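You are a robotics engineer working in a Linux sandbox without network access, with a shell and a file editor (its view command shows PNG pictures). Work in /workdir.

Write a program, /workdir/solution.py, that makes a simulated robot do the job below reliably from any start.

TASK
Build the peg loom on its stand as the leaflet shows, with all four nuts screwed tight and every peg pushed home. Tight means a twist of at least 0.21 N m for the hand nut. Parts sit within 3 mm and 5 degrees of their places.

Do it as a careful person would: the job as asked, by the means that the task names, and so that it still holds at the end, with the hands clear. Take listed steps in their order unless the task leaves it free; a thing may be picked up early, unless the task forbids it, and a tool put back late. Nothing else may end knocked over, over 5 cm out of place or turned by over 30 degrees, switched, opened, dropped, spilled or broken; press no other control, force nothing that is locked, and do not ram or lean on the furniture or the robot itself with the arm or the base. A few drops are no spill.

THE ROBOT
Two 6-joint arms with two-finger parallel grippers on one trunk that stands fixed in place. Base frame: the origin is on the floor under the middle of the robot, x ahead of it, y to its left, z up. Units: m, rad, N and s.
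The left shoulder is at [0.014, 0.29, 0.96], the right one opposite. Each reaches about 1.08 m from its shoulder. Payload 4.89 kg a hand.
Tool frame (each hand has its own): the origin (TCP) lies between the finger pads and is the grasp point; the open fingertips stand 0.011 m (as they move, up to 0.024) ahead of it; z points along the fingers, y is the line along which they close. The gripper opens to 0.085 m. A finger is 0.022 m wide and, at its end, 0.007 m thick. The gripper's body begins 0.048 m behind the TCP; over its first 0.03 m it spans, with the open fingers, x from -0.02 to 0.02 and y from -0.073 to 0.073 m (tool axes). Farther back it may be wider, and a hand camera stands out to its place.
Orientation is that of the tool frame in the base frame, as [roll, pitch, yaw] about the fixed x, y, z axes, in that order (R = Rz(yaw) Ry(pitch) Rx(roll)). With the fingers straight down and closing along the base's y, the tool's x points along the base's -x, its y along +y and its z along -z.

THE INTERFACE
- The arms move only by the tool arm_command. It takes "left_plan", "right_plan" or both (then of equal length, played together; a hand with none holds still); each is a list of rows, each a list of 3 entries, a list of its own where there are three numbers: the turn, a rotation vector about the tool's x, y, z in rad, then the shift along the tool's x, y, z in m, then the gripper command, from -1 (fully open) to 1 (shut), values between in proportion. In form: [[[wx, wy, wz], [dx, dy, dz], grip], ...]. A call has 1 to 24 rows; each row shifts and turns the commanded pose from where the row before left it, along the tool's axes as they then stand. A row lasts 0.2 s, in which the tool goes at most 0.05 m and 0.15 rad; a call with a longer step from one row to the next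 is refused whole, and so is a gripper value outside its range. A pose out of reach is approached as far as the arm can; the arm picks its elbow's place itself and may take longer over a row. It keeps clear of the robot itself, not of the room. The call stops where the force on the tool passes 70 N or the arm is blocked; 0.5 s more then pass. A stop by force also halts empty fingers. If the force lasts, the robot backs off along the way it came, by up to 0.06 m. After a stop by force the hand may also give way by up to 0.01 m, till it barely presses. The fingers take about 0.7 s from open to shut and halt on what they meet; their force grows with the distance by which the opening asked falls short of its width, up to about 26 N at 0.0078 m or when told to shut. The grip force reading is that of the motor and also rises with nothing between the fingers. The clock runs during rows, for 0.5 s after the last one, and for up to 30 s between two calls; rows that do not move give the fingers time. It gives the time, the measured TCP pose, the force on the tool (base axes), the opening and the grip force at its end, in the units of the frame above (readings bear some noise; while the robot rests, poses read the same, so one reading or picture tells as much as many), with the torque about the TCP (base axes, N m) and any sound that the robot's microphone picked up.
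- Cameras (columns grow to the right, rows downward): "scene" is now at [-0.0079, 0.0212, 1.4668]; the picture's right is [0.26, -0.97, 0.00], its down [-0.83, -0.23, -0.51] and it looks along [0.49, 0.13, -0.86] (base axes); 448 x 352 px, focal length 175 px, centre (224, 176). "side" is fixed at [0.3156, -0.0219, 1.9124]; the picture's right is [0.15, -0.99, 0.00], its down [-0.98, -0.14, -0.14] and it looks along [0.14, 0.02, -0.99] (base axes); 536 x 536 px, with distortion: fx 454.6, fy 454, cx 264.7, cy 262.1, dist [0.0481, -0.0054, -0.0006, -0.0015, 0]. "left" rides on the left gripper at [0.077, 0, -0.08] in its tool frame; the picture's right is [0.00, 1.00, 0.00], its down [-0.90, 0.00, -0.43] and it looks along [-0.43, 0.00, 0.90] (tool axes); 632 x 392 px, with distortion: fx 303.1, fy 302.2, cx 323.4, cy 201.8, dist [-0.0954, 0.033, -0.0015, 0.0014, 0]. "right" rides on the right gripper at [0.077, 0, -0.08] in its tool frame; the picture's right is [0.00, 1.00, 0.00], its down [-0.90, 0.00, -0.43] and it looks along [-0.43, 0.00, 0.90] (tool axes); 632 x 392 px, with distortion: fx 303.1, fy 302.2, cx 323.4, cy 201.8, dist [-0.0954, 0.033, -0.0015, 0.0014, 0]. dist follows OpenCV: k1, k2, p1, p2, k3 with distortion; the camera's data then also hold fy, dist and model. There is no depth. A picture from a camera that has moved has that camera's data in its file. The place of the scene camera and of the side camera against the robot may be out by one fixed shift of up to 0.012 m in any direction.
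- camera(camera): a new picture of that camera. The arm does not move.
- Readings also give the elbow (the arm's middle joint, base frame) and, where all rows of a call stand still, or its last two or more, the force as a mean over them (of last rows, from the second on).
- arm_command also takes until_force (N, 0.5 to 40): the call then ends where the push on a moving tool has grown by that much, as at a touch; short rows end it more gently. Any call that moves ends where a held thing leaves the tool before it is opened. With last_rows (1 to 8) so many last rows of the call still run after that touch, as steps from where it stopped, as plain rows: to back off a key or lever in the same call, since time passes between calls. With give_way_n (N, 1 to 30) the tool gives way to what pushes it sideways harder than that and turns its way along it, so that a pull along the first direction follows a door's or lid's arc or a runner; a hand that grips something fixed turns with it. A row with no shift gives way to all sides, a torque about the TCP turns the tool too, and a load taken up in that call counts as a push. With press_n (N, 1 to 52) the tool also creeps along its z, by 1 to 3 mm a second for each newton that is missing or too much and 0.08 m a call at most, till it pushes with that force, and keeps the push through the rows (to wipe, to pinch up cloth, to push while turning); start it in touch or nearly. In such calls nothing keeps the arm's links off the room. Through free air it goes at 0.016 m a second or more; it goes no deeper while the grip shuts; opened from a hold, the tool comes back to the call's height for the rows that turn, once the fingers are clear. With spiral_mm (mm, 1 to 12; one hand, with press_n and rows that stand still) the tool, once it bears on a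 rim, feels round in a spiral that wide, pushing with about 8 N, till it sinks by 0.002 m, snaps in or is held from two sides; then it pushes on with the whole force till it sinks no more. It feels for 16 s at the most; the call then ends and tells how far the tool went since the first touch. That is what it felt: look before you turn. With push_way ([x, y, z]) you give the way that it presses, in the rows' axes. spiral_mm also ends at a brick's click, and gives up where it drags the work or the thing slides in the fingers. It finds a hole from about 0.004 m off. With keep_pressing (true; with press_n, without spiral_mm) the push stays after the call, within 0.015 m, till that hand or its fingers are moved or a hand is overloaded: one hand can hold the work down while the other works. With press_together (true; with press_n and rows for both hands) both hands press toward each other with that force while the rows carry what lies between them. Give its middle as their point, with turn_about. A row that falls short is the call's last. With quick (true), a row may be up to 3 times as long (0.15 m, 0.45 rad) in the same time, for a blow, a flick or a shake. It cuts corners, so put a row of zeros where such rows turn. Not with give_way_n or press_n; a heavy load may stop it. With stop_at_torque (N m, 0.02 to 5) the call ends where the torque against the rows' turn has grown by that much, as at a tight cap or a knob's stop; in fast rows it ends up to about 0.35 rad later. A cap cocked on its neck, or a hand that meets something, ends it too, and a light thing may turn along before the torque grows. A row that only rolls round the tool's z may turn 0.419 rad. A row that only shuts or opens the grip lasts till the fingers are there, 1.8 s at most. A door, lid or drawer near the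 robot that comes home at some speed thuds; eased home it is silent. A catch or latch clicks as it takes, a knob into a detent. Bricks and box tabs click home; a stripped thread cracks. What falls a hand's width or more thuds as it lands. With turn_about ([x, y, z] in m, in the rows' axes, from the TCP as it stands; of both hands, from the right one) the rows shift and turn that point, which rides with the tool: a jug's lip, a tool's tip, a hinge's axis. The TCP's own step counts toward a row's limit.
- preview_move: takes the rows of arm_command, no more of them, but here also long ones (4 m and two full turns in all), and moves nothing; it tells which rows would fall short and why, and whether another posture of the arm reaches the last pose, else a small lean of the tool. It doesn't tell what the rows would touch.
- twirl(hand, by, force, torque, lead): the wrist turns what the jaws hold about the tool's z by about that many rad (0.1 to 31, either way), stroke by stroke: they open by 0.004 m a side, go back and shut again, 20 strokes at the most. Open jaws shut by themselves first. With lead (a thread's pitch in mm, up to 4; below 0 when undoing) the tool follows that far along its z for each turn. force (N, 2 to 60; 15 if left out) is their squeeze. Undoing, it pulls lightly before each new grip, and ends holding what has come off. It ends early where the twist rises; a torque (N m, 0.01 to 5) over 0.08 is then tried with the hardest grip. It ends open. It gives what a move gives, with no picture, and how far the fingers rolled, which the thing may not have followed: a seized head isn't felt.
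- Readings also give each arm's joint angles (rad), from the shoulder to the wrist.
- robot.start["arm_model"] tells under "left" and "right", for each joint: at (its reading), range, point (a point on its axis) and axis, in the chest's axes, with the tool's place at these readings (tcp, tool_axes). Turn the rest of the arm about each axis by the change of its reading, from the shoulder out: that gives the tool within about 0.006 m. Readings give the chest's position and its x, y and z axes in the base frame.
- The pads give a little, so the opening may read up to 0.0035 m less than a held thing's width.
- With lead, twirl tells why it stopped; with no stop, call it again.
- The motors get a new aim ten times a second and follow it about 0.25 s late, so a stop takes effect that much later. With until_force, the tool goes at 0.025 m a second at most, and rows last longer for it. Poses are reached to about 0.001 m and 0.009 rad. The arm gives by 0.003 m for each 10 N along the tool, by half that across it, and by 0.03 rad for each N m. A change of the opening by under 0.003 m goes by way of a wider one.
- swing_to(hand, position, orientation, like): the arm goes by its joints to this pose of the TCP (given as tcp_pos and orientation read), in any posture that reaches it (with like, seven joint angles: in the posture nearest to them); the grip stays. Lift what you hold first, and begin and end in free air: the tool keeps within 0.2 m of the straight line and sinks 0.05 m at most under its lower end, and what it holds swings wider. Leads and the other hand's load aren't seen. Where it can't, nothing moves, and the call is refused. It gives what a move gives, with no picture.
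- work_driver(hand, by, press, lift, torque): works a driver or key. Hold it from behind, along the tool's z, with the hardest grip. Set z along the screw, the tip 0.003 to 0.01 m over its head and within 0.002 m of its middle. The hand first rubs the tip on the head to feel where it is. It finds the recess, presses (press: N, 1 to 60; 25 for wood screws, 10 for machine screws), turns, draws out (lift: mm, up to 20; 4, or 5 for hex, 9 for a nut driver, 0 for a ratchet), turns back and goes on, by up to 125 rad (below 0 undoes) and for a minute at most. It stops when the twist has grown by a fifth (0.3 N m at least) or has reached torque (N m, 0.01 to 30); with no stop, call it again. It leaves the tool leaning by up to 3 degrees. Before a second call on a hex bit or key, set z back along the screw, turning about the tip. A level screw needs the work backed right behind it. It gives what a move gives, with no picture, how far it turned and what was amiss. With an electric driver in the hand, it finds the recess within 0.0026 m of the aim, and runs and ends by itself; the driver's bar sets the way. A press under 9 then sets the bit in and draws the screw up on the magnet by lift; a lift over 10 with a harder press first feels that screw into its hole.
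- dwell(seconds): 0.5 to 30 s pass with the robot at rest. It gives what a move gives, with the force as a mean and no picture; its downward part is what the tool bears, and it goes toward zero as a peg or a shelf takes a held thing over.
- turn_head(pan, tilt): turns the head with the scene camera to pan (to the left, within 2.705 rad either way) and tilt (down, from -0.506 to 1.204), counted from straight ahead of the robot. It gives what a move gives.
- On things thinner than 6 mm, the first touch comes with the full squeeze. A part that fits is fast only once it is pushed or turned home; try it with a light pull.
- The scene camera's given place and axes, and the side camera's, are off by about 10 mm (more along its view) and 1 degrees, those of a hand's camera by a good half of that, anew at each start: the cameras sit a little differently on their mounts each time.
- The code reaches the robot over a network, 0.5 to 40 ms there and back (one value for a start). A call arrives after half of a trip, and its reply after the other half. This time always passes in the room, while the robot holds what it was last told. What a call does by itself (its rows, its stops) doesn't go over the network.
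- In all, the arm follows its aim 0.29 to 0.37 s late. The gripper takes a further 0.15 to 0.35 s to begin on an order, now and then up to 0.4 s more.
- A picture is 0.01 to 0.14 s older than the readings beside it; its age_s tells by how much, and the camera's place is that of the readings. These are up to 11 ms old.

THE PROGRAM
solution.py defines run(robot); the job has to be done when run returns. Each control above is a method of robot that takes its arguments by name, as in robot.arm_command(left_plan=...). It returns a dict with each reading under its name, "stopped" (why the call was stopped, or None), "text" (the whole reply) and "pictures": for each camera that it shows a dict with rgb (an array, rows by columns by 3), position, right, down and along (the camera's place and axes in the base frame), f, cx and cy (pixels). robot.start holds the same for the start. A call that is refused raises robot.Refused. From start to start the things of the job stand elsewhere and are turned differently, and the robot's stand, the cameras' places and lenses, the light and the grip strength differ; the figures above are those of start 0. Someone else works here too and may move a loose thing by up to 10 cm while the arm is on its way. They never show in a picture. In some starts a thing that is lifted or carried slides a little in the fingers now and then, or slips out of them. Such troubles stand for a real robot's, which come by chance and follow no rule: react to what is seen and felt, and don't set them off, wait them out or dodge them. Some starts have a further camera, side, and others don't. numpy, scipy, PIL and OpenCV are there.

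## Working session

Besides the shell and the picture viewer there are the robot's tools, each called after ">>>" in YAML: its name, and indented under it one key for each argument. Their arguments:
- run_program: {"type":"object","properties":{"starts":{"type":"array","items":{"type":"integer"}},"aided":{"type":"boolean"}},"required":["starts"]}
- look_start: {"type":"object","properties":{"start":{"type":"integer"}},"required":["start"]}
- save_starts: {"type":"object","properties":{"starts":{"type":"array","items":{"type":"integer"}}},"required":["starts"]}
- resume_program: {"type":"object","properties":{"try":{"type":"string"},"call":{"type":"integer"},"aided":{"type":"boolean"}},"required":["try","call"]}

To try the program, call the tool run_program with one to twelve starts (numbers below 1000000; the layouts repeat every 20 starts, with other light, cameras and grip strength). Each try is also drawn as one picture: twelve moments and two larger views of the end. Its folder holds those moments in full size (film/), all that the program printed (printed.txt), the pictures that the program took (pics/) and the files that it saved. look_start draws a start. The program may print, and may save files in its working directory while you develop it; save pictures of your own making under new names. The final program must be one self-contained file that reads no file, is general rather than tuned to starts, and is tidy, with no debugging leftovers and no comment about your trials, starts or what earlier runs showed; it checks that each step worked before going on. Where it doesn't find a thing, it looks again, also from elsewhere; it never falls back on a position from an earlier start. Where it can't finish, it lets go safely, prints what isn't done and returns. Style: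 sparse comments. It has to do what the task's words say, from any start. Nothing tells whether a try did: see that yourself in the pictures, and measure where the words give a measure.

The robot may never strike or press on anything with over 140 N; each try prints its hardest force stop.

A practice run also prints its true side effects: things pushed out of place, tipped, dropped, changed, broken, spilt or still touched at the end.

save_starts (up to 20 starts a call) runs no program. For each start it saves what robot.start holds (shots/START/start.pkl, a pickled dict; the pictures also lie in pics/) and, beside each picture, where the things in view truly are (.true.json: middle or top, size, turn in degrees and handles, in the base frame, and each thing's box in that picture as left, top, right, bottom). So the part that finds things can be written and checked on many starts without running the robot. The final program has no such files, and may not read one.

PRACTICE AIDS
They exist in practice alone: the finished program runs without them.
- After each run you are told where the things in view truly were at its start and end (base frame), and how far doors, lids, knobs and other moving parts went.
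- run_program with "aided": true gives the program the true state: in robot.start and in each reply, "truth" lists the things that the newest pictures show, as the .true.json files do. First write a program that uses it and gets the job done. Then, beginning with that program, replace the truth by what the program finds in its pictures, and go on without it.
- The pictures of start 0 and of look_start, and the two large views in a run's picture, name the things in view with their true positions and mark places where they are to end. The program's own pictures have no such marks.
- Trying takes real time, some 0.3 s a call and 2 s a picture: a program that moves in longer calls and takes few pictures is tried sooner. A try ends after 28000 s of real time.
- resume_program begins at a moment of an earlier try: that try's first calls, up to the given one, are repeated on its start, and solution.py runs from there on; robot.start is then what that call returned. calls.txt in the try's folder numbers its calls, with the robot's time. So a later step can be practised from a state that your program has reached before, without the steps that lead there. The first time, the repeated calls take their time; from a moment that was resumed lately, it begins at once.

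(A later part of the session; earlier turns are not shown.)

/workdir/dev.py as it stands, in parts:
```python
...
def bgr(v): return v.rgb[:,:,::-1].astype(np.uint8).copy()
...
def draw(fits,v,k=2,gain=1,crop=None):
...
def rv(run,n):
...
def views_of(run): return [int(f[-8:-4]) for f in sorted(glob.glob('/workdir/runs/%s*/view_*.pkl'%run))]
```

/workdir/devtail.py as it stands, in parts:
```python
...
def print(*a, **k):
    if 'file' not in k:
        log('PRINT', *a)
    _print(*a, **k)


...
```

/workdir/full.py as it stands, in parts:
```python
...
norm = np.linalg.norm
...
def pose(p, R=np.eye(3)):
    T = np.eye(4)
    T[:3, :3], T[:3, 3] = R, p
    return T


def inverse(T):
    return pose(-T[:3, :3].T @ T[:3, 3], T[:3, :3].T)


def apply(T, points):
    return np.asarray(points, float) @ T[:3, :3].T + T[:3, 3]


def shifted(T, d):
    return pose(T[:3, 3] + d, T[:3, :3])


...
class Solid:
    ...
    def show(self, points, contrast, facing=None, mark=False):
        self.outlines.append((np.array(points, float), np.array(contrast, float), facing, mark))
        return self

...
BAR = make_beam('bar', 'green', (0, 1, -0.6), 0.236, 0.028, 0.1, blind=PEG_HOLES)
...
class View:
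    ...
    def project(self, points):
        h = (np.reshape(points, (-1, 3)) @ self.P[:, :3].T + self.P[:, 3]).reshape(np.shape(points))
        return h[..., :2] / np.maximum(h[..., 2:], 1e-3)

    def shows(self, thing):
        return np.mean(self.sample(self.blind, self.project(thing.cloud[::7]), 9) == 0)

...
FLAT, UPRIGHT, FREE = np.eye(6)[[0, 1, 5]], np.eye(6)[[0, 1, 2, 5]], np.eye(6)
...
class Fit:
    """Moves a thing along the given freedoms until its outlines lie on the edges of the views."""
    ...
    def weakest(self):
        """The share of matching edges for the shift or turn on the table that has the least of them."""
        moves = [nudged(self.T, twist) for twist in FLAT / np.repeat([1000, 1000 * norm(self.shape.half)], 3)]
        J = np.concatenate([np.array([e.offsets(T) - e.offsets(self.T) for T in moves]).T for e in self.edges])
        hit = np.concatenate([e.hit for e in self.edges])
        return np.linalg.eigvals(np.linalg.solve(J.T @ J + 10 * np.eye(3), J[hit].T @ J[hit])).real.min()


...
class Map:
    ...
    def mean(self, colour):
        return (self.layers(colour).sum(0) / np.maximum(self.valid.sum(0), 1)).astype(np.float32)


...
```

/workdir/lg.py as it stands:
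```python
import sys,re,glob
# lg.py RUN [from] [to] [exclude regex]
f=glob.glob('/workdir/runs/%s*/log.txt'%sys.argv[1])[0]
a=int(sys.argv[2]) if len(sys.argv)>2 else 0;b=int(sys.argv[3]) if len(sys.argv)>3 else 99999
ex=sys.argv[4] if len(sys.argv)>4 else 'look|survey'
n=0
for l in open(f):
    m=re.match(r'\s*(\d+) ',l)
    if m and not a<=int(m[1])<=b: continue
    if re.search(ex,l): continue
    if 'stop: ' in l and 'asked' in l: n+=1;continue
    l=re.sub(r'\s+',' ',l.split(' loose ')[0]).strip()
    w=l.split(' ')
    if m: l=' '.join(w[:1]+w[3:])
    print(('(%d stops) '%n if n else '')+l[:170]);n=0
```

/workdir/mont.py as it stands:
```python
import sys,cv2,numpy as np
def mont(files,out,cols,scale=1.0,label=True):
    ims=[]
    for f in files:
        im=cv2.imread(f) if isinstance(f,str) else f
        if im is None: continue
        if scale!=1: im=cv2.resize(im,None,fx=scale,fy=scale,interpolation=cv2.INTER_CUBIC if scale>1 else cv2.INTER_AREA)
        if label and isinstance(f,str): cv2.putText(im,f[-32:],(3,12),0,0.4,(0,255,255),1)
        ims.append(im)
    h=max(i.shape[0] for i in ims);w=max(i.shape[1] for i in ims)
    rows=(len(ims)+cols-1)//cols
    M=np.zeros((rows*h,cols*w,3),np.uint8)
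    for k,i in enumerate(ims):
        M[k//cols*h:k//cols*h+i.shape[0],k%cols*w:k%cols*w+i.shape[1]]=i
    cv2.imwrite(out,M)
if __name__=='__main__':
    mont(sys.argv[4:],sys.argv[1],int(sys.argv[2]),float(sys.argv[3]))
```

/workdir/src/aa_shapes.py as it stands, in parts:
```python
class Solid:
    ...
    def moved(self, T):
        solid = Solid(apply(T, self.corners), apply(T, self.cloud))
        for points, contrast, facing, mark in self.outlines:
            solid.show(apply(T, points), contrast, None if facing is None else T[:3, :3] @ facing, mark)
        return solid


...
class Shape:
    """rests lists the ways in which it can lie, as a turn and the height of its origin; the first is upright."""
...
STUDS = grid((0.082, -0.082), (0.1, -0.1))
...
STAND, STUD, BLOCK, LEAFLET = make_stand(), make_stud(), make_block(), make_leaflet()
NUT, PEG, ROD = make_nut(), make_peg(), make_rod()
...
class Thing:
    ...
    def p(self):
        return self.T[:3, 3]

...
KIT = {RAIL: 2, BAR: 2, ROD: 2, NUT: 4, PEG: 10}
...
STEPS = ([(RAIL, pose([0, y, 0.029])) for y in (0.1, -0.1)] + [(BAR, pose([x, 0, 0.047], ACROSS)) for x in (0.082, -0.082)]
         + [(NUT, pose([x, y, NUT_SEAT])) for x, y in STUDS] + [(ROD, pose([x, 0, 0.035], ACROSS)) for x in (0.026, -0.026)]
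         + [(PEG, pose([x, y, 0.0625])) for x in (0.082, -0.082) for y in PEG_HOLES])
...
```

```bash
cd /workdir && python lg.py 032_start2 50 135 | cut -c1-140; python lg.py 032_start2 742 815 | cut -c1-140; head -c 1500 runs/032_start2/calls.txt; sed -n 108,118p runs/032_start2/calls.txt | cut -c1-250
```

```text
55 update
55 loom w0.83 q0.92 m0.50 n1286 [-0.17 -0.01 0.8 ]
55 install rail [ 0. 100.] built 0
56 take left rail at [430.94 356.8 748.77] slack 0.014
68 hold q0.82 m0.87 n202 [ 0.09 -0. -0.06 -3.52]
68 loom w0.88 q0.97 m0.50 n449 [-0.29 -0.09 -0.53]
70 above [ 0.17 -0.49 3.49 -0.26 1.6 ]
74 insert [ 0.37 -1.19 0.26 -2.2 1.4 10.4 ]
80 loom w0.76 q0.94 m0.50 n397 [ 0.21 0.45 -0.95]
80 seated q0.95 m0.95 n198 [-0.27 -1.22 0. ]
80 install rail [ 0. -100.] built 1
81 take left rail at [337.04 472.51 748.77] slack 0.014
93 hold q0.77 m0.91 n208 [ 0.03 0. -0.92 2.33]
93 loom w0.83 q0.89 m0.69 n583 [-0.1 -1.29 2.77]
95 above [-0.08 0.44 0.17 3.6 0.78]
98 insert [ 0.22 0.44 0.73 -2.3 0.4 9.1 ]
104 loom w0.44 q0.67 m0.64 n515 [0.67 1.26 3.79]
104 seated q0.96 m0.95 n200 [-0.26 -0.54 0. ]
104 install bar [82. 0.] built 2
104 take left bar at [402.3 407.83 748.77] slack 0.014
115 ! take the bar was not caught squarely
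115 ! install the bar was not caught squarely
115 PRINT trying again: the bar was not caught squarely
115 recover
116 search
125 update
125 loom w0.71 q0.84 m0.66 n756 [-0.81 -0.58 -2.3 ]
125 install bar [82. 0.] built 2
126 take left bar at [391.27 467.93 748.77] slack 0.014
File "solution.py", line 1474, in run
BUILDER.work()
~~~~~~~~~~~~^^
File "solution.py", line 1336, in work
self.build()
~~~~~~~~~~^^
File "solution.py", line 1331, in build
self.persist(shape, self.tighten, self.bench.built[-1])
~~~~~~~~~~~~^^^^^^^^^^^^^^^^^^^^^^^^^^^^^^^^^^^^^^^^^^^
File "solution.py", line 1318, in persist
if action(*arguments):
~~~~~~^^^^^^^^^^^^
File "solution.py", line 1596, in tighten
raise SystemExit
SystemExit

742 install nut [ -82. -100.] built 7
743 take left nut at [ 228.71 -188. 748.77] slack 0.014
754 hold q0.63 m0.85 n78 [-0. 0. 0.54 0. ]
754 loom w0.46 q0.74 m0.59 n318 [ 3.29 -0.37 -0.22]
754 guide q0.73 m0.50 n17 [-3.18 0.15 -5.69]
757 above [ 0.31 0.34 -1.01 -2.35 -2.22]
758 insert [ 0.51 0.24 8.56 -0.5 0.5 4.7 ]
759 first turn [ 1.01 0.64 8.56 5.21 -0.7 0. 5.9 ]
760 hold q0.90 m0.93 n80 [-0. 0. -0.95 0. ]
764 hold q0.68 m0.74 n80 [-0. -0. 0.83 0. ]
764 loom w0.39 q0.73 m0.39 n291 [ 0.01 -0.29 -0.43]
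764 guide q0.18 m0.50 n17 [ 0.42 1.51 -1.66]
767 above [ 0.34 0.27 -0.19 0.36 -0.8 ]
768 insert [ 0.44 0.27 8.68 -0.9 0.5 2.8 ]
769 first turn [ 0.34 0.17 8.78 5.2 -0.6 -0.1 2.3 ]
770 hold q0.92 m0.93 n81 [-0. -0. -0.56 0. ]
771 ! install the nut does not go in
771 PRINT trying again: the nut does not go in
771 recover
772 set_down
(1 stops) 778 search
784 update
784 loom w0.46 q0.66 m0.84 n329 [-2.66 1.02 -0.06]
784 install nut [ -82. -100.] built 7
784 take left nut at [613.78 -96.07 748.83] slack 0.014
795 hold q0.79 m0.59 n76 [-0. 0. 0.41 0. ]
795 loom w0.30 q0.57 m0.95 n287 [ 0.21 -0.15 -1.55]
795 guide q0.77 m0.50 n17 [-0.77 -0.37 -2.51]
797 above [ 0.18 0.23 -3.62 -0.98 1.43]
799 insert [ 0.08 -0.17 7.05 -1.9 1. 3.1 ]
800 first turn [ 0.08 -0.17 5.85 5.01 -1.2 0.7 2.9 ]
808 loom w0.49 q0.74 m0.76 n717 [-0.06 -0.68 3.25]
808 seated q0.91 m0.89 n64 [-0.54 -0.28 0. ]
808 take left nut at [536.97 74.37 811.37] slack 0.014
File "solution.py", line 1474, in run
BUILDER.work()
~~~~~~~~~~~~^^
File "solution.py", line 1336, in work
self.build()
~~~~~~~~~~^^
File "solution.py", line 1331, in build
self.persist(shape, self.tighten, self.bench.built[-1])
~~~~~~~~~~~~^^^^^^^^^^^^^^^^^^^^^^^^^^^^^^^^^^^^^^^^^^^
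File "solution.py", line 1318, in persist
if action(*arguments):
~~~~~~^^^^^^^^^^^^
File "solution.py", line 1596, in tighten
raise SystemExit
SystemExit

1 2.1 s arm_command
2 4.1 s arm_command
3 8.1 s arm_command
4 11.1 s arm_command
5 11.1 s camera
6 13.7 s arm_command
7 13.7 s camera
8 18.3 s arm_command
9 22.6 s arm_command
10 22.6 s camera
11 25.2 s arm_command
12 25.2 s camera
13 28.8 s arm_command
14 28.8 s camera
15 31.3 s arm_command
16 31.3 s camera
17 47.6 s preview_move
18 50.9 s arm_command
19 50.9 s camera
20 51.1 s preview_move
21 54.7 s arm_command
22 54.7 s camera
23 54.9 s preview_move
24 60.4 s arm_command
25 60.4 s camera
26 63.0 s arm_command
27 63.0 s camera
28 63.2 s preview_move
29 63.2 s preview_move
30 66.9 s arm_command
31 66.9 s camera
32 70.7 s arm_command
33 70.7 s camera
34 70.9 s preview_move
35 73.8 s arm_command
36 73.8 s camera
37 94.0 s arm_command
38 99.0 s arm_command
39 99.1 s camera
40 99.2 s preview_move
41 102.9 s arm_command
42 102.9 s camera
43 103.0 s preview_move
44 108.5 s arm_command
45 108.5 s camera
46 111.1 s arm_command
47 111.1 s camera
48 111.3 s preview_move
49 115.1 s arm_command
50 115.2 s camera
51 115.3 s preview_move
52 118.0 s arm_command
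53 118.0 s camera
54 121.8 s arm_command
55 121.8 s camera
56 151.8 s preview_move
57 157.1 s arm_command
58 161.2 s arm_command
59 161.2 s camera
60 163.8 s arm_command
61 165.2 s arm_command
62 167.2 s arm_command
63 168.8 s arm_command
64 170.6 s arm_command
65 172.2 s arm_command
66 172.2 s preview_move
67 176.3 s arm_command
68 176.3 s camera
69 179.0 s arm_command
70 180.4 s arm_command
71 182.6 s arm_command
72 184.8 s arm_co108 246.5 s arm_command
109 248.5 s arm_command
110 250.1 s arm_command
111 251.5 s arm_command
112 252.9 s arm_command
113 254.3 s arm_command
114 256.1 s arm_command
115 258.1 s arm_command
116 259.8 s arm_command
117 259.9 s preview_move
118 263.1 s arm_command
```

```bash
cd /workdir && cat > t8.py <<'E'
from dev import *
ims=[]
for run,n in [a.split(':') for a in sys.argv[1:]]:
    n=min(views_of(run),key=lambda k:abs(k-int(n)))
    v,things,ld=rv(run,n)
    im=bgr(v)
    for t in things:
        if t.shape is LEAFLET: continue
        for s in t.shape.solids:
            c=apply(t.T,s.corners)
            if ((c-v.p)@v.T[:3,2]).min()>0.02: cv2.polylines(im,[cv2.convexHull(v.project(c).round().astype(np.int32))],True,(0,0,255) if t is ld else (255,0,0),1)
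    cv2.putText(im,'%s %d'%(run,n),(5,15),0,0.5,(0,255,255))
    ims.append(im)
while len(ims)%2: ims.append(ims[0]*0)
cv2.imwrite('v/a.png',np.vstack([np.hstack(ims[i:i+2]) for i in range(0,len(ims),2)]))
E
python t8.py 032_start2:106 032_start2:119 032_start2:754 032_start2:795
```

```text
(no output)
```

View /workdir/v/a.png

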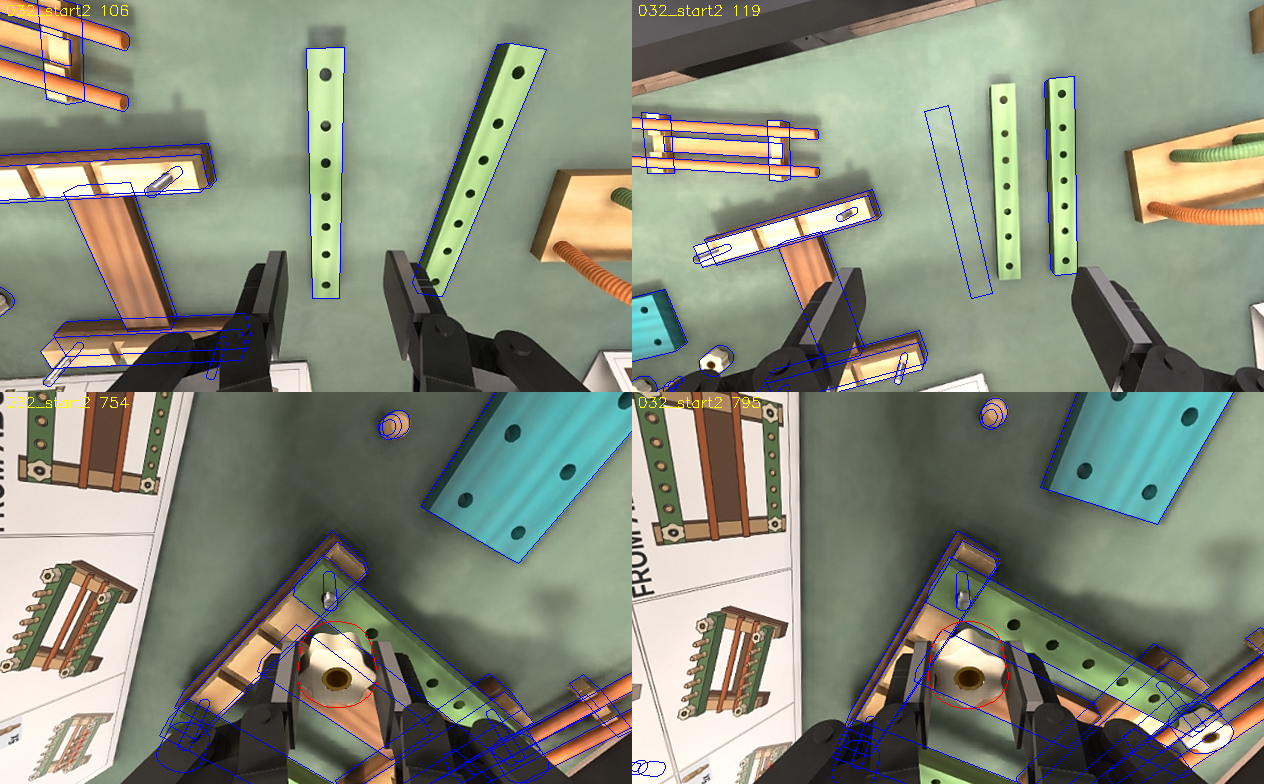

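```bash
cd /workdir && cat > t9.py <<'E'
from dev import *
def loom_of(things,ld):
    stand=things[0]
    built=[t for t in things[1:] if t is not ld and t.shape in KIT and t.shape is not NUT and any(s is t.shape and norm((stand.T@T)[:3,3]-t.p)<0.002 for s,T in STEPS)]
    solids=STAND.solids+[s.moved(inverse(stand.T)@t.T) for t in built for s in t.shape.solids]
    return Thing(Shape('loom','warm',solids),stand.T),[t for t in things[1:] if t not in built]
if __name__=='__main__':
  for run in sys.argv[1:]:
    for n in views_of(run):
        v,things,ld=rv(run,n)
        if not ld: continue
        loom,others=loom_of(things,ld)
        out=[]
        for reach in (0.002,0.005):
            f=Fit(loom,[v],others,FLAT,reach)
            out.append('%s q%.2f m%.2f s%.3f w%.2f'%(np.round(1000*(f.p-loom.p)[:2],1),f.quality,f.marks,f.score,f.weakest()))
            if reach==0.002: f0=f
        if norm(f.p-f0.p)>0.0004 or min(f.quality,f0.quality)<0.6 or f0.weakest()<0.4: print(run,n,ld.shape.name,f.count,*out,sep=' | ')
E
python t9.py 032_start2 032_start0 030_start0 030_start5 030_start2
```

```text
032_start2 | 760 | nut | 495 | [-2.8  0. ] q0.61 m0.66 s0.220 w0.45 | [ 2.5 -1.4] q0.52 m0.35 s-0.112 w0.32
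032_start2 | 764 | nut | 291 | [ 0.  -0.3] q0.73 m0.39 s0.140 w0.39 | [ 0.  -0.3] q0.73 m0.39 s0.137 w0.39
032_start2 | 770 | nut | 490 | [-2.7  0.2] q0.65 m0.70 s0.281 w0.53 | [ 2.8 -1.2] q0.52 m0.36 s-0.090 w0.32
032_start2 | 795 | nut | 286 | [ 0.2 -0.1] q0.56 m0.95 s0.399 w0.30 | [ 0.2 -0.1] q0.56 m0.95 s0.399 w0.30
030_start0 | 612 | rod | 546 | [-0.4  0.3] q0.51 m0.92 s0.410 w0.57 | [-0.4  0.3] q0.51 m0.92 s0.410 w0.57
030_start5 | 77 | rail | 135 | [1.  0.2] q0.94 m0.50 s0.410 w0.56 | [ 1.  -0.4] q0.71 m0.50 s0.210 w0.35
030_start5 | 227 | bar | 201 | [ 0.2 -1.2] q0.78 m0.14 s0.138 w0.25 | [ 0.2 -1.3] q0.78 m0.14 s0.138 w0.25
030_start5 | 594 | nut | 618 | [-0.2 -0.2] q0.59 m0.46 s0.039 w0.41 | [-0.2 -0.2] q0.60 m0.45 s0.041 w0.42
030_start5 | 703 | rod | 598 | [0.5 0.1] q0.65 m0.22 s-0.046 w0.40 | [ 0.5 -0. ] q0.68 m0.22 s-0.023 w0.41
030_start5 | 710 | rod | 322 | [-0.3  0.5] q0.65 m0.14 s-0.216 w0.33 | [-1.2  1.4] q0.27 m0.61 s-0.041 w0.33
```

```bash
cd /workdir && cat > t10.py <<'E'
from t9 import *
v,things,ld=rv('032_start2',754)
loom,others=loom_of(things,ld)
ims=[]
for fr in (FLAT[:0],FLAT):
    f=Fit(loom,[v],others,fr,0.002);print(1000*(f.p-loom.p),f.quality,f.marks,f.score,f.weakest())
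    ims.append(cv2.convertScaleAbs(draw([f],v,3)[350:1150,450:1650],alpha=1.5))
cv2.imwrite('v/a.png',np.vstack(ims))
E
python t10.py; python lg.py 032_start2 730 745
```

```text
[0. 0. 0.] 0.4588235294117647 0.8163265306122449 0.12222222222222222 0.3222523737737537
[ 3.1983 -0.2915  0.    ] 0.7078651685393258 0.5925925925925926 0.21987951807228914 0.44394219064979523
732 undo q 0.77..0.42 T -9 -2 -4 -3 3 -2 -14 -17 -11 -16 | sd 0.10 | w 31.9 31.8 31.1 30.7 31.2
735 loom w0.48 q0.79 m0.53 n721 [ -1.72 -0.13 -14.55]
735 undone SEE stand 1.325 nut rel 0.423 q0.87
741 grip angle to lobe 0.22
742 install nut [ -82. -100.] built 7
743 take left nut at [ 228.71 -188. 748.77] slack 0.014
File "solution.py", line 1474, in run
BUILDER.work()
~~~~~~~~~~~~^^
File "solution.py", line 1336, in work
self.build()
~~~~~~~~~~^^
File "solution.py", line 1331, in build
self.persist(shape, self.tighten, self.bench.built[-1])
~~~~~~~~~~~~^^^^^^^^^^^^^^^^^^^^^^^^^^^^^^^^^^^^^^^^^^^
File "solution.py", line 1318, in persist
if action(*arguments):
~~~~~~^^^^^^^^^^^^
File "solution.py", line 1596, in tighten
raise SystemExit
SystemExit
```

View /workdir/v/a.png

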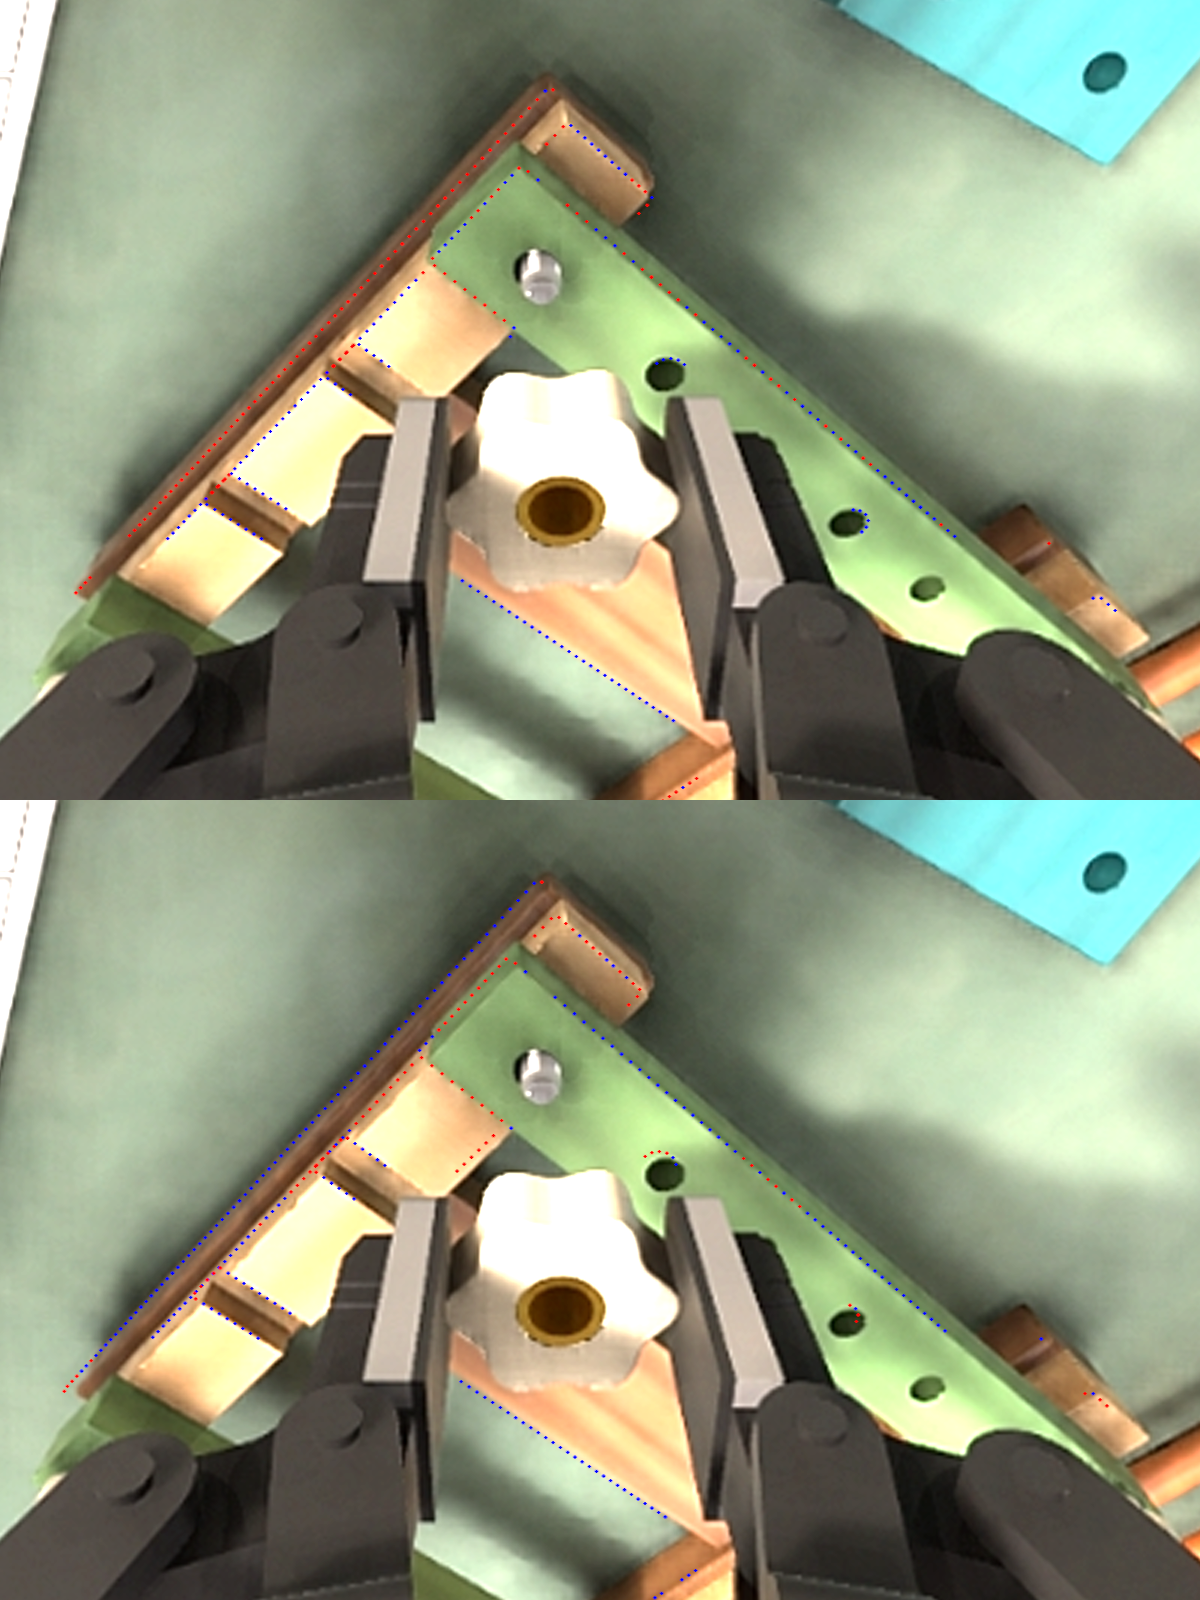

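```bash
cd /workdir && cat > t10.py <<'E'
from t9 import *
import full
variant=int(sys.argv[1])
if variant>=1:
    for s in STAND.solids[:3]: s.show(s.corners,(1,-0.9,0) if variant==3 else (1,-0.7,0))
if variant==2:
    BAR.solids[0].show(BAR.solids[0].corners,(0,1,-0.6))
rng=np.random.default_rng(0);R=[]
for run in ('032_start2','032_start0','030_start0','030_start5','030_start2'):
    for n in views_of(run):
        v,things,ld=rv(run,n)
        if not ld or n in (760,770): continue
        loom,others=loom_of(things,ld)
        if v.shows(loom)<0.3: continue
        F=[Fit(Thing(loom.shape,shifted(loom.T,d)),[v],others,FLAT,0.005) for d in ([0,0,0],[0.003,0,0],[-0.003,0,0],[0,0.003,0],[0,-0.003,0])]
        best=max(F,key=lambda f:f.score)
        R.append([1000*norm(F[0].p-loom.p),sum(norm(f.p-best.p)>0.0007 for f in F),1000*norm(F[0].p-best.p),best.quality,best.weakest()])
        if R[-1][1]>1 or R[-1][2]>0.7 or (run,n) in (('032_start2',754),): print(run,n,ld.shape.name,np.round(R[-1],2),np.round(1000*(best.p-loom.p)[:2],1))
R=np.array(R);print(variant,len(R),'mean',R.mean(0),'min',R.min(0),'median',np.median(R,0))
E
(python t10.py 0 > o0.txt; python t10.py 2 > o2.txt) & (python t10.py 1 > o1.txt;python t10.py 3 > o3.txt); wait; tail -n 20 o0.txt o1.txt o2.txt o3.txt
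```

```text
==> o0.txt <==
032_start2 754 nut [3.31 0.   0.   0.74 0.45] [ 3.3 -0.4]
0 61 mean [0.5254 0.0492 0.0138 0.7922 0.6223] min [0.0448 0.     0.     0.5146 0.2988] median [0.4076 0.     0.0012 0.8023 0.6355]

==> o1.txt <==
032_start2 754 nut [0.18 1.   0.   0.48 0.4 ] [ 0.2 -0.1]
032_start2 764 nut [0.88 4.   3.62 0.47 0.36] [-3.5 -0. ]
1 61 mean [0.4806 0.082  0.0708 0.6767 0.5646] min [0.0373 0.     0.     0.4157 0.3479] median [0.4226 0.     0.0021 0.7038 0.588 ]

==> o2.txt <==
032_start2 754 nut [0.56 1.   0.01 0.57 0.43] [0.3 0.4]
032_start2 764 nut [0.09 4.   3.53 0.54 0.42] [-3.4  0.6]
2 61 mean [0.4761 0.082  0.0756 0.6814 0.5647] min [0.0373 0.     0.     0.4825 0.3471] median [0.398  0.     0.001  0.7036 0.5822]

==> o3.txt <==
032_start2 754 nut [0.16 1.   0.   0.53 0.43] [ 0.1 -0.1]
032_start2 764 nut [0.86 4.   3.56 0.49 0.38] [-3.6 -0. ]
3 61 mean [0.472  0.082  0.0628 0.6926 0.5884] min [0.0213 0.     0.     0.4234 0.3799] median [0.3816 0.     0.0014 0.7138 0.6037]
```

```bash
cd /workdir && cat > t11.py <<'E'
from t9 import *
for s in STAND.solids[:3]: s.show(s.corners,(1,-0.9,0))
BAR.solids[0].show(BAR.solids[0].corners,(0,1,-0.6))
ims=[]
for run,n in (('032_start2',68),('030_start5',170),('030_start0',612),('032_start2',795)):
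    v,things,ld=rv(run,n)
    loom,others=loom_of(things,ld)
    f=Fit(loom,[v],others,FLAT,0.005);print(1000*(f.p-loom.p),f.quality,f.marks,f.score,f.weakest())
    ims.append(draw([f],v,2)[100:700,200:1100])
cv2.imwrite('v/a.png',np.vstack([np.hstack(ims[:2]),np.hstack(ims[2:])]))
E
python t11.py
```

```text
[-0.279  -0.2068  0.    ] 0.7802441731409545 0.5 0.27838427947598254 0.7773757520691963
[-0.7872  0.1975  0.    ] 0.7545454545454545 0.7297297297297297 0.31585677749360613 0.6707240920934593
[-0.4131  0.2301  0.    ] 0.5118549511854951 0.9269662921348315 0.26379690949227375 0.44984015233352675
[-0.1427  0.0234  0.    ] 0.6194503171247357 0.9746835443037974 0.3046181172291297 0.4329045473994584
```

View /workdir/v/a.png

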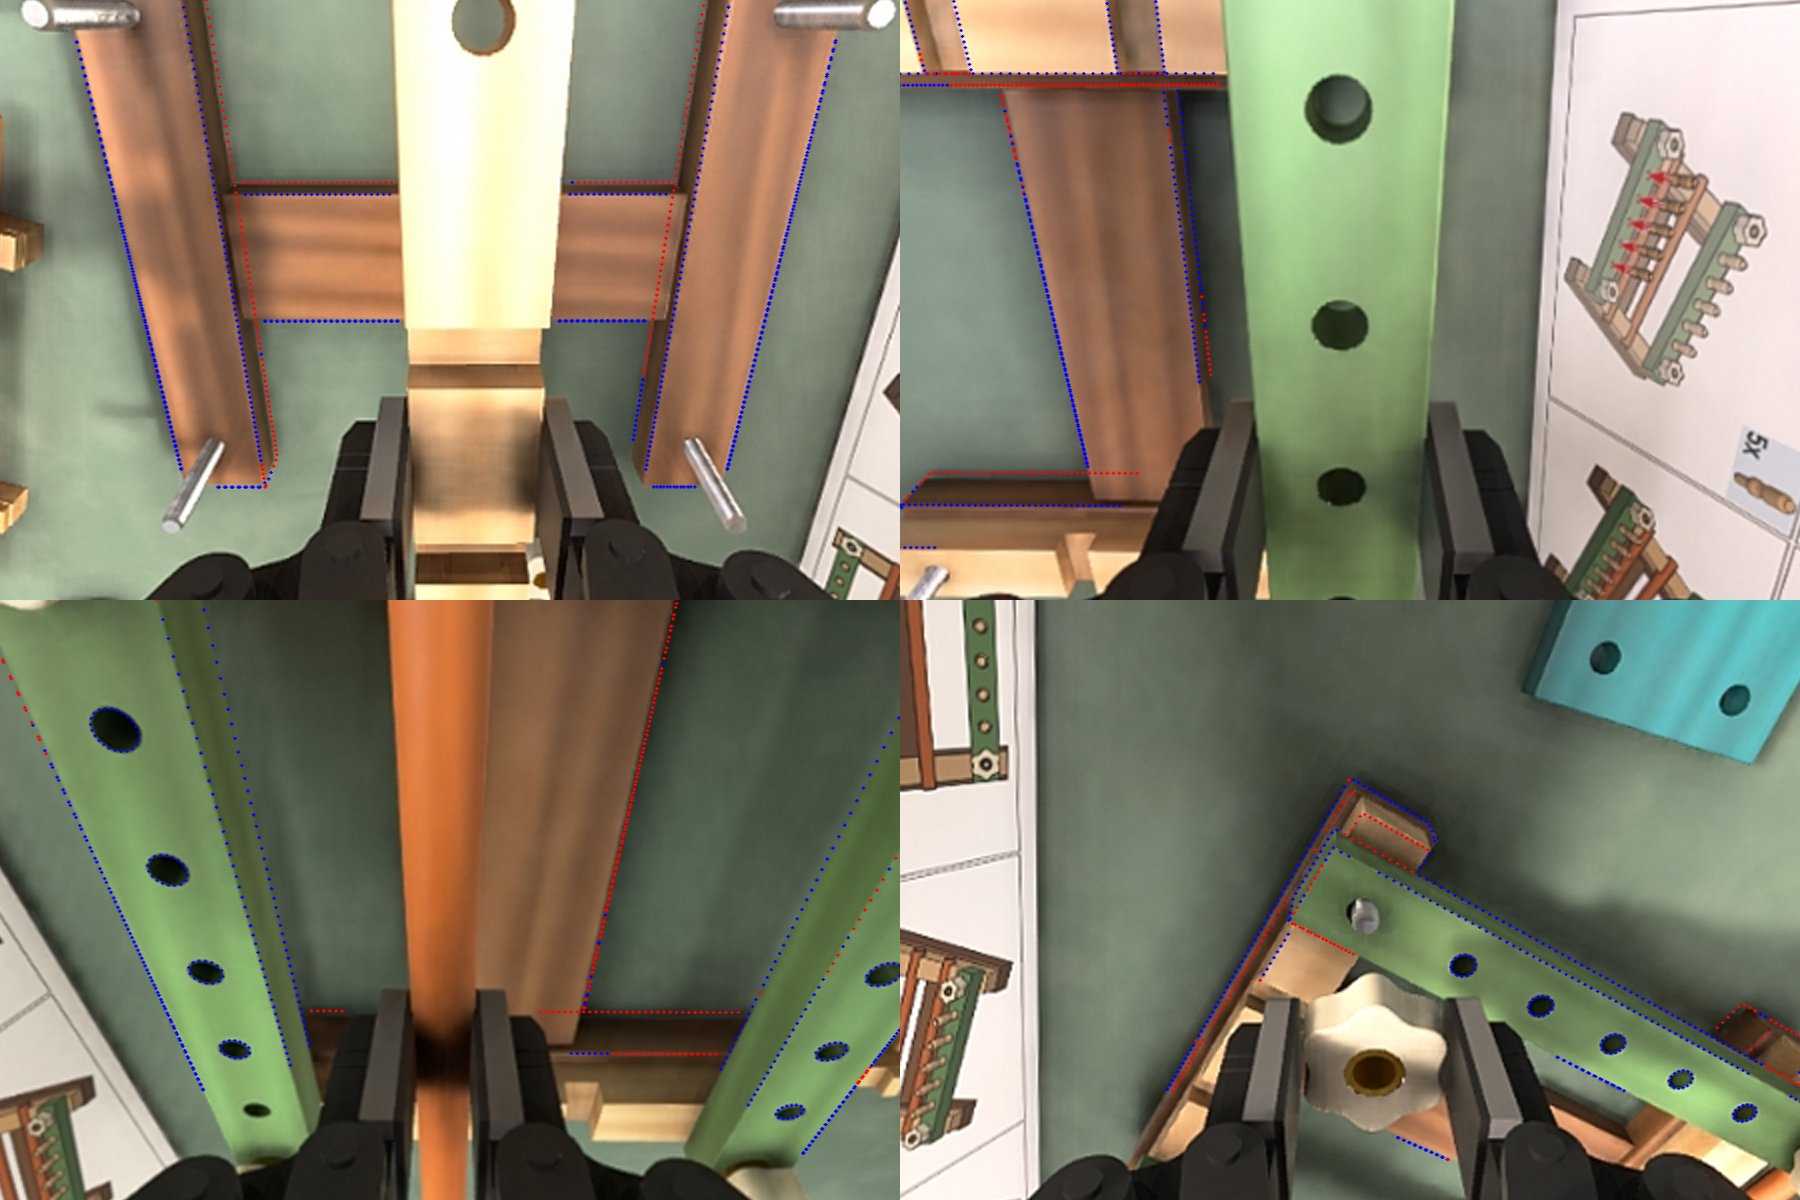

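```bash
cd /workdir && cat > t11.py <<'E'
from t9 import *
ims=[]
for run in ('032_start2','032_start0','030_start0','030_start5','030_start2'):
    for n in views_of(run):
        v,things,ld=rv(run,n)
        if not ld or ld.shape is not NUT or ld.p[2]<0.84: continue
        loom,others=loom_of(things,ld)
        f=Fit(loom,[v],others,FLAT,0.005)
        P=min((apply(f.T,[x,y,0]) for x,y in STUDS),key=lambda p:norm((p-ld.p)[:2]))
        F=[Fit(Thing(STUD,pose(P+d)),[v],[ld],FLAT[:2],0.003) for d in ([0,0,0],[0.003,0,0],[-0.003,0,0],[0,0.003,0],[0,-0.003,0])]
        b=max(F,key=lambda f:f.score)
        print(run,n,np.round(1000*(b.p-P)[:2],1),'q%.2f'%b.quality,[round(1000*norm(f.p-b.p),1) for f in F],[round(f.quality,2) for f in F])
        ims.append(cv2.getRectSubPix(draw([b],v,5),(200,200),tuple(map(float,v.project(b.p+0.06*Z)*5))))
while len(ims)%7: ims.append(ims[0]*0)
cv2.imwrite('v/a.png',np.vstack([np.hstack(ims[i:i+7]) for i in range(0,len(ims),7)]))
E
python t11.py | sed 's/np.float64//g'
```

```text
032_start2 187 [-0.   0.5] q0.55 [(0.1), (0.1), (0.0), (0.1), (0.1)] [(0.5), (0.5), (0.55), (0.5), (0.5)]
032_start2 472 [-0.3 -0.1] q0.71 [(0.0), (0.1), (0.0), (0.0), (0.0)] [(0.67), (0.67), (0.71), (0.67), (0.67)]
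032_start2 583 [-0.9 -0.7] q0.67 [(0.0), (0.1), (0.0), (0.0), (0.0)] [(0.67), (0.67), (0.67), (0.67), (0.67)]
032_start2 754 [-3.3  0.3] q0.77 [(0.0), (4.5), (0.0), (0.0), (0.0)] [(0.77), (0.18), (0.77), (0.77), (0.77)]
032_start2 764 [-3.7  0.4] q0.77 [(0.0), (4.6), (0.0), (0.2), (0.1)] [(0.77), (0.18), (0.77), (0.77), (0.77)]
032_start2 795 [-0.8 -0.4] q0.77 [(0.0), (0.0), (0.0), (0.0), (0.0)] [(0.77), (0.77), (0.77), (0.77), (0.77)]
032_start0 169 [0.6 0.1] q0.77 [(0.0), (0.0), (0.0), (0.0), (0.0)] [(0.77), (0.77), (0.77), (0.77), (0.77)]
032_start0 466 [ 0.3 -0.4] q0.77 [(0.0), (0.0), (0.0), (0.0), (0.0)] [(0.77), (0.77), (0.77), (0.77), (0.77)]
032_start0 575 [0.1 0.3] q0.68 [(0.0), (0.0), (0.0), (0.0), (0.0)] [(0.68), (0.68), (0.68), (0.68), (0.68)]
032_start0 769 [-0.7  0.3] q0.77 [(0.0), (0.0), (0.0), (0.1), (0.0)] [(0.77), (0.77), (0.77), (0.77), (0.77)]
030_start0 187 [ 0.6 -0.8] q0.68 [(0.0), (0.0), (0.0), (0.1), (0.0)] [(0.64), (0.68), (0.68), (0.68), (0.68)]
030_start0 277 [ 0.3 -0.7] q0.78 [(0.0), (0.0), (0.0), (0.0), (0.0)] [(0.78), (0.78), (0.78), (0.78), (0.78)]
030_start0 414 [0.4 0.2] q0.78 [(0.0), (0.0), (0.0), (0.0), (0.0)] [(0.78), (0.78), (0.78), (0.78), (0.78)]
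030_start0 515 [ 0.4 -0.6] q0.77 [(0.0), (0.0), (0.0), (0.0), (0.0)] [(0.77), (0.77), (0.77), (0.77), (0.77)]
030_start5 331 [ 0.1 -0.3] q0.74 [(0.0), (0.0), (0.0), (0.0), (0.0)] [(0.74), (0.74), (0.74), (0.74), (0.74)]
030_start5 418 [0.2 0. ] q0.74 [(0.0), (0.0), (0.0), (0.0), (0.0)] [(0.74), (0.7), (0.74), (0.65), (0.7)]
030_start5 501 [-0.1 -0.1] q0.65 [(0.0), (0.0), (0.0), (0.0), (0.1)] [(0.65), (0.65), (0.65), (0.65), (0.65)]
030_start5 594 [-1.   0.6] q0.74 [(0.0), (0.0), (0.0), (0.0), (0.0)] [(0.74), (0.74), (0.74), (0.74), (0.74)]
030_start2 175 [-0.2 -0.3] q0.57 [(0.0), (0.0), (0.0), (0.0), (0.1)] [(0.57), (0.57), (0.57), (0.57), (0.52)]
030_start2 346 [-1.2 -0.4] q0.64 [(0.0), (0.2), (0.1), (0.1), (0.6)] [(0.64), (0.64), (0.59), (0.55), (0.59)]
030_start2 513 [-0.5 -0.4] q0.67 [(0.0), (0.0), (0.0), (0.0), (0.1)] [(0.67), (0.67), (0.67), (0.67), (0.67)]
```

View /workdir/v/a.png

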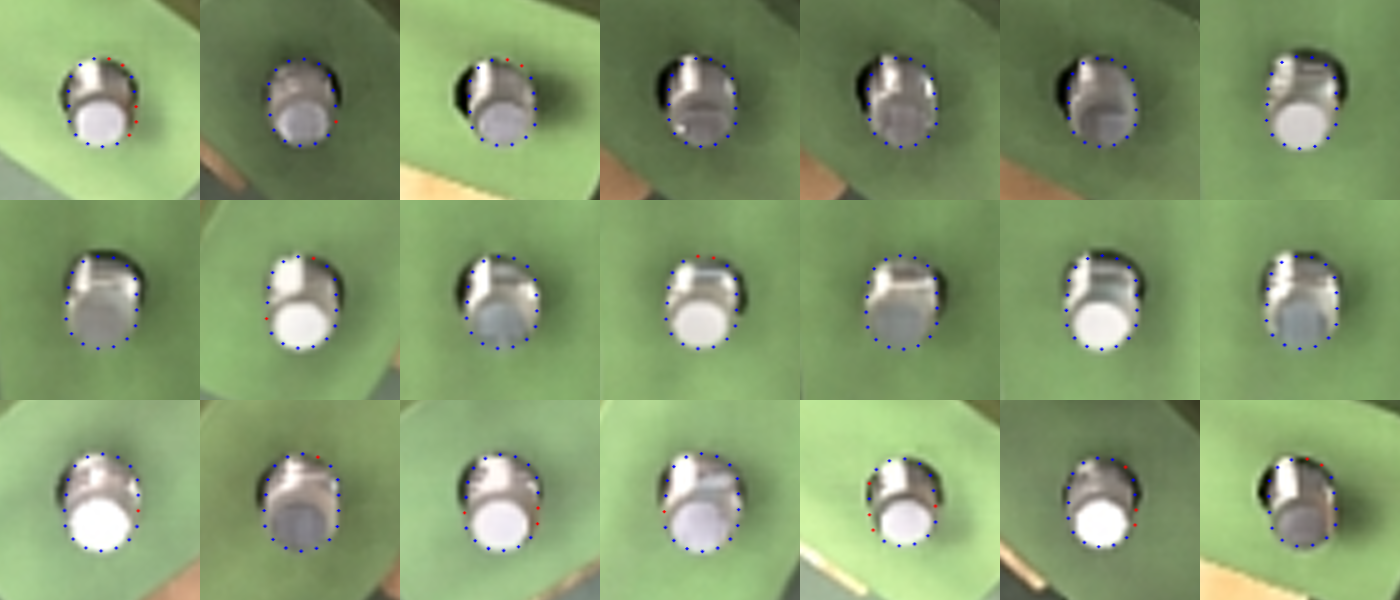

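```bash
cd /workdir && grep -H "left the tool" runs/*/log.txt runs/*/printed.txt | grep -v PRINT | grep -v ' ! ' | cut -c1-150; for r in 030_start0 030_start2 030_start5 032_start0 032_start2; do echo $r; grep " hold " runs/$r/log.txt | sed -E 's/.*\[//; s/\]//' | awk '{printf "%s ", $3}'; echo; grep -c take runs/$r/log.txt; done; python lg.py 032_start0 730 770 'look|survey|File|~~|self\.|BUILD|action|raise|System|^$'
```

```text
runs/029_start0/log.txt: 173  331  119    stop: stopped in row 9 (left hand): the held thing left the tool; the commanded pose is now the measured one
runs/029_start0/log.txt: 351  653  391    stop: stopped in row 2 (left hand): the held thing left the tool; the commanded pose is now the measured one
runs/029_start0/log.txt: 375  694  431    stop: stopped in row 3 (left hand): the held thing left the tool; the commanded pose is now the measured one
runs/032_start0/log.txt: 743 1345 2184    stop: stopped in row 15 (left hand): the held thing left the tool; the commanded pose is now the measured on
runs/006_start0/printed.txt: left [0.4917 0.2103 0.87  ] err [13.7 70.7 -0.7] [  -0.9   -2.9 -193.6] stopped in row 2 (left hand): the held thing left
runs/006_start0/printed.txt: left [0.5737 0.1103 0.87  ] err [-130.2  244.3   -3. ] [   -1.3    -1.2 -1597.4] stopped in row 2 (left hand): the held t
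runs/006_start0/printed.txt: left [-0.7122 -0.7413  0.8443] err [1480.3 1755.9  -80.6] [   -9.2   -14.2 -3115.5] stopped in row 1 (left hand): the hel
runs/029_start0/printed.txt:trying again: stopped in row 9 (left hand): the held thing left the tool; the commanded pose is now the measured one
runs/029_start0/printed.txt:trying again: stopped in row 2 (left hand): the held thing left the tool; the commanded pose is now the measured one
runs/029_start0/printed.txt:trying again: stopped in row 3 (left hand): the held thing left the tool; the commanded pose is now the measured one
runs/032_start0/printed.txt:trying again: stopped in row 15 (left hand): the held thing left the tool; the commanded pose is now the measured one
030_start0
-0.36 -0.21 -0.02 -0.91 -0.14 -0.61 -0.03 0.22 2.46 1.99 -0.88 -0.61 -0.3 -0.2 -0.66 
22
030_start2
-0.94 -0.51 -1.29 -1.4 0.1 -0.33 -0.13 
27
030_start5
-1.68 -0.22 0.44 -0.43 -1.16 -1.45 0.09 -1.75 -0.12 -0.2 0.49 -1.17 0.01 0.09 -0.02 -0.99 0.21 0.15 -1.6 -0.31 -1.12 -0.28 -1.23 -0.62 -1.82 1.72 -0.72 -0.44 
20
032_start0
-1.06 -0.99 -0.89 -1.84 0.45 -0.78 -0.46 0.18 
13
032_start2
-0.06 -0.92 -0.06 -1.22 0.47 0.35 0.49 0.54 -0.95 0.83 -0.56 0.41 
15
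730 install nut [ -82. -100.] built 7
732 take left nut at [ 299.98 -127.23 748.57] slack 0.014
743 stop: stopped in row 15 (left hand): the held thing left the tool; the commanded pose is now the measured one {}
743 ! install stopped in row 15 (left hand): the held thing left the tool; the commanded pose is now the measured one
743 PRINT trying again: stopped in row 15 (left hand): the held thing left the tool; the commanded pose is now the measured one
743 recover
744 search
753 update
753 loom w0.73 q0.86 m0.86 n975 [ 0.02 0.42 -0.51]
753 install nut [ -82. -100.] built 7
755 take left nut at [339.8 -63.89 748.57] slack 0.014
769 hold q0.75 m0.89 n78 [-0. -0. 0.18 0. ]
769 loom w0.66 q0.84 m0.70 n597 [ 0.07 -0.96 -0.74]
769 guide q0.77 m0.50 n17 [ -0.72 0.25 -24.98]
```

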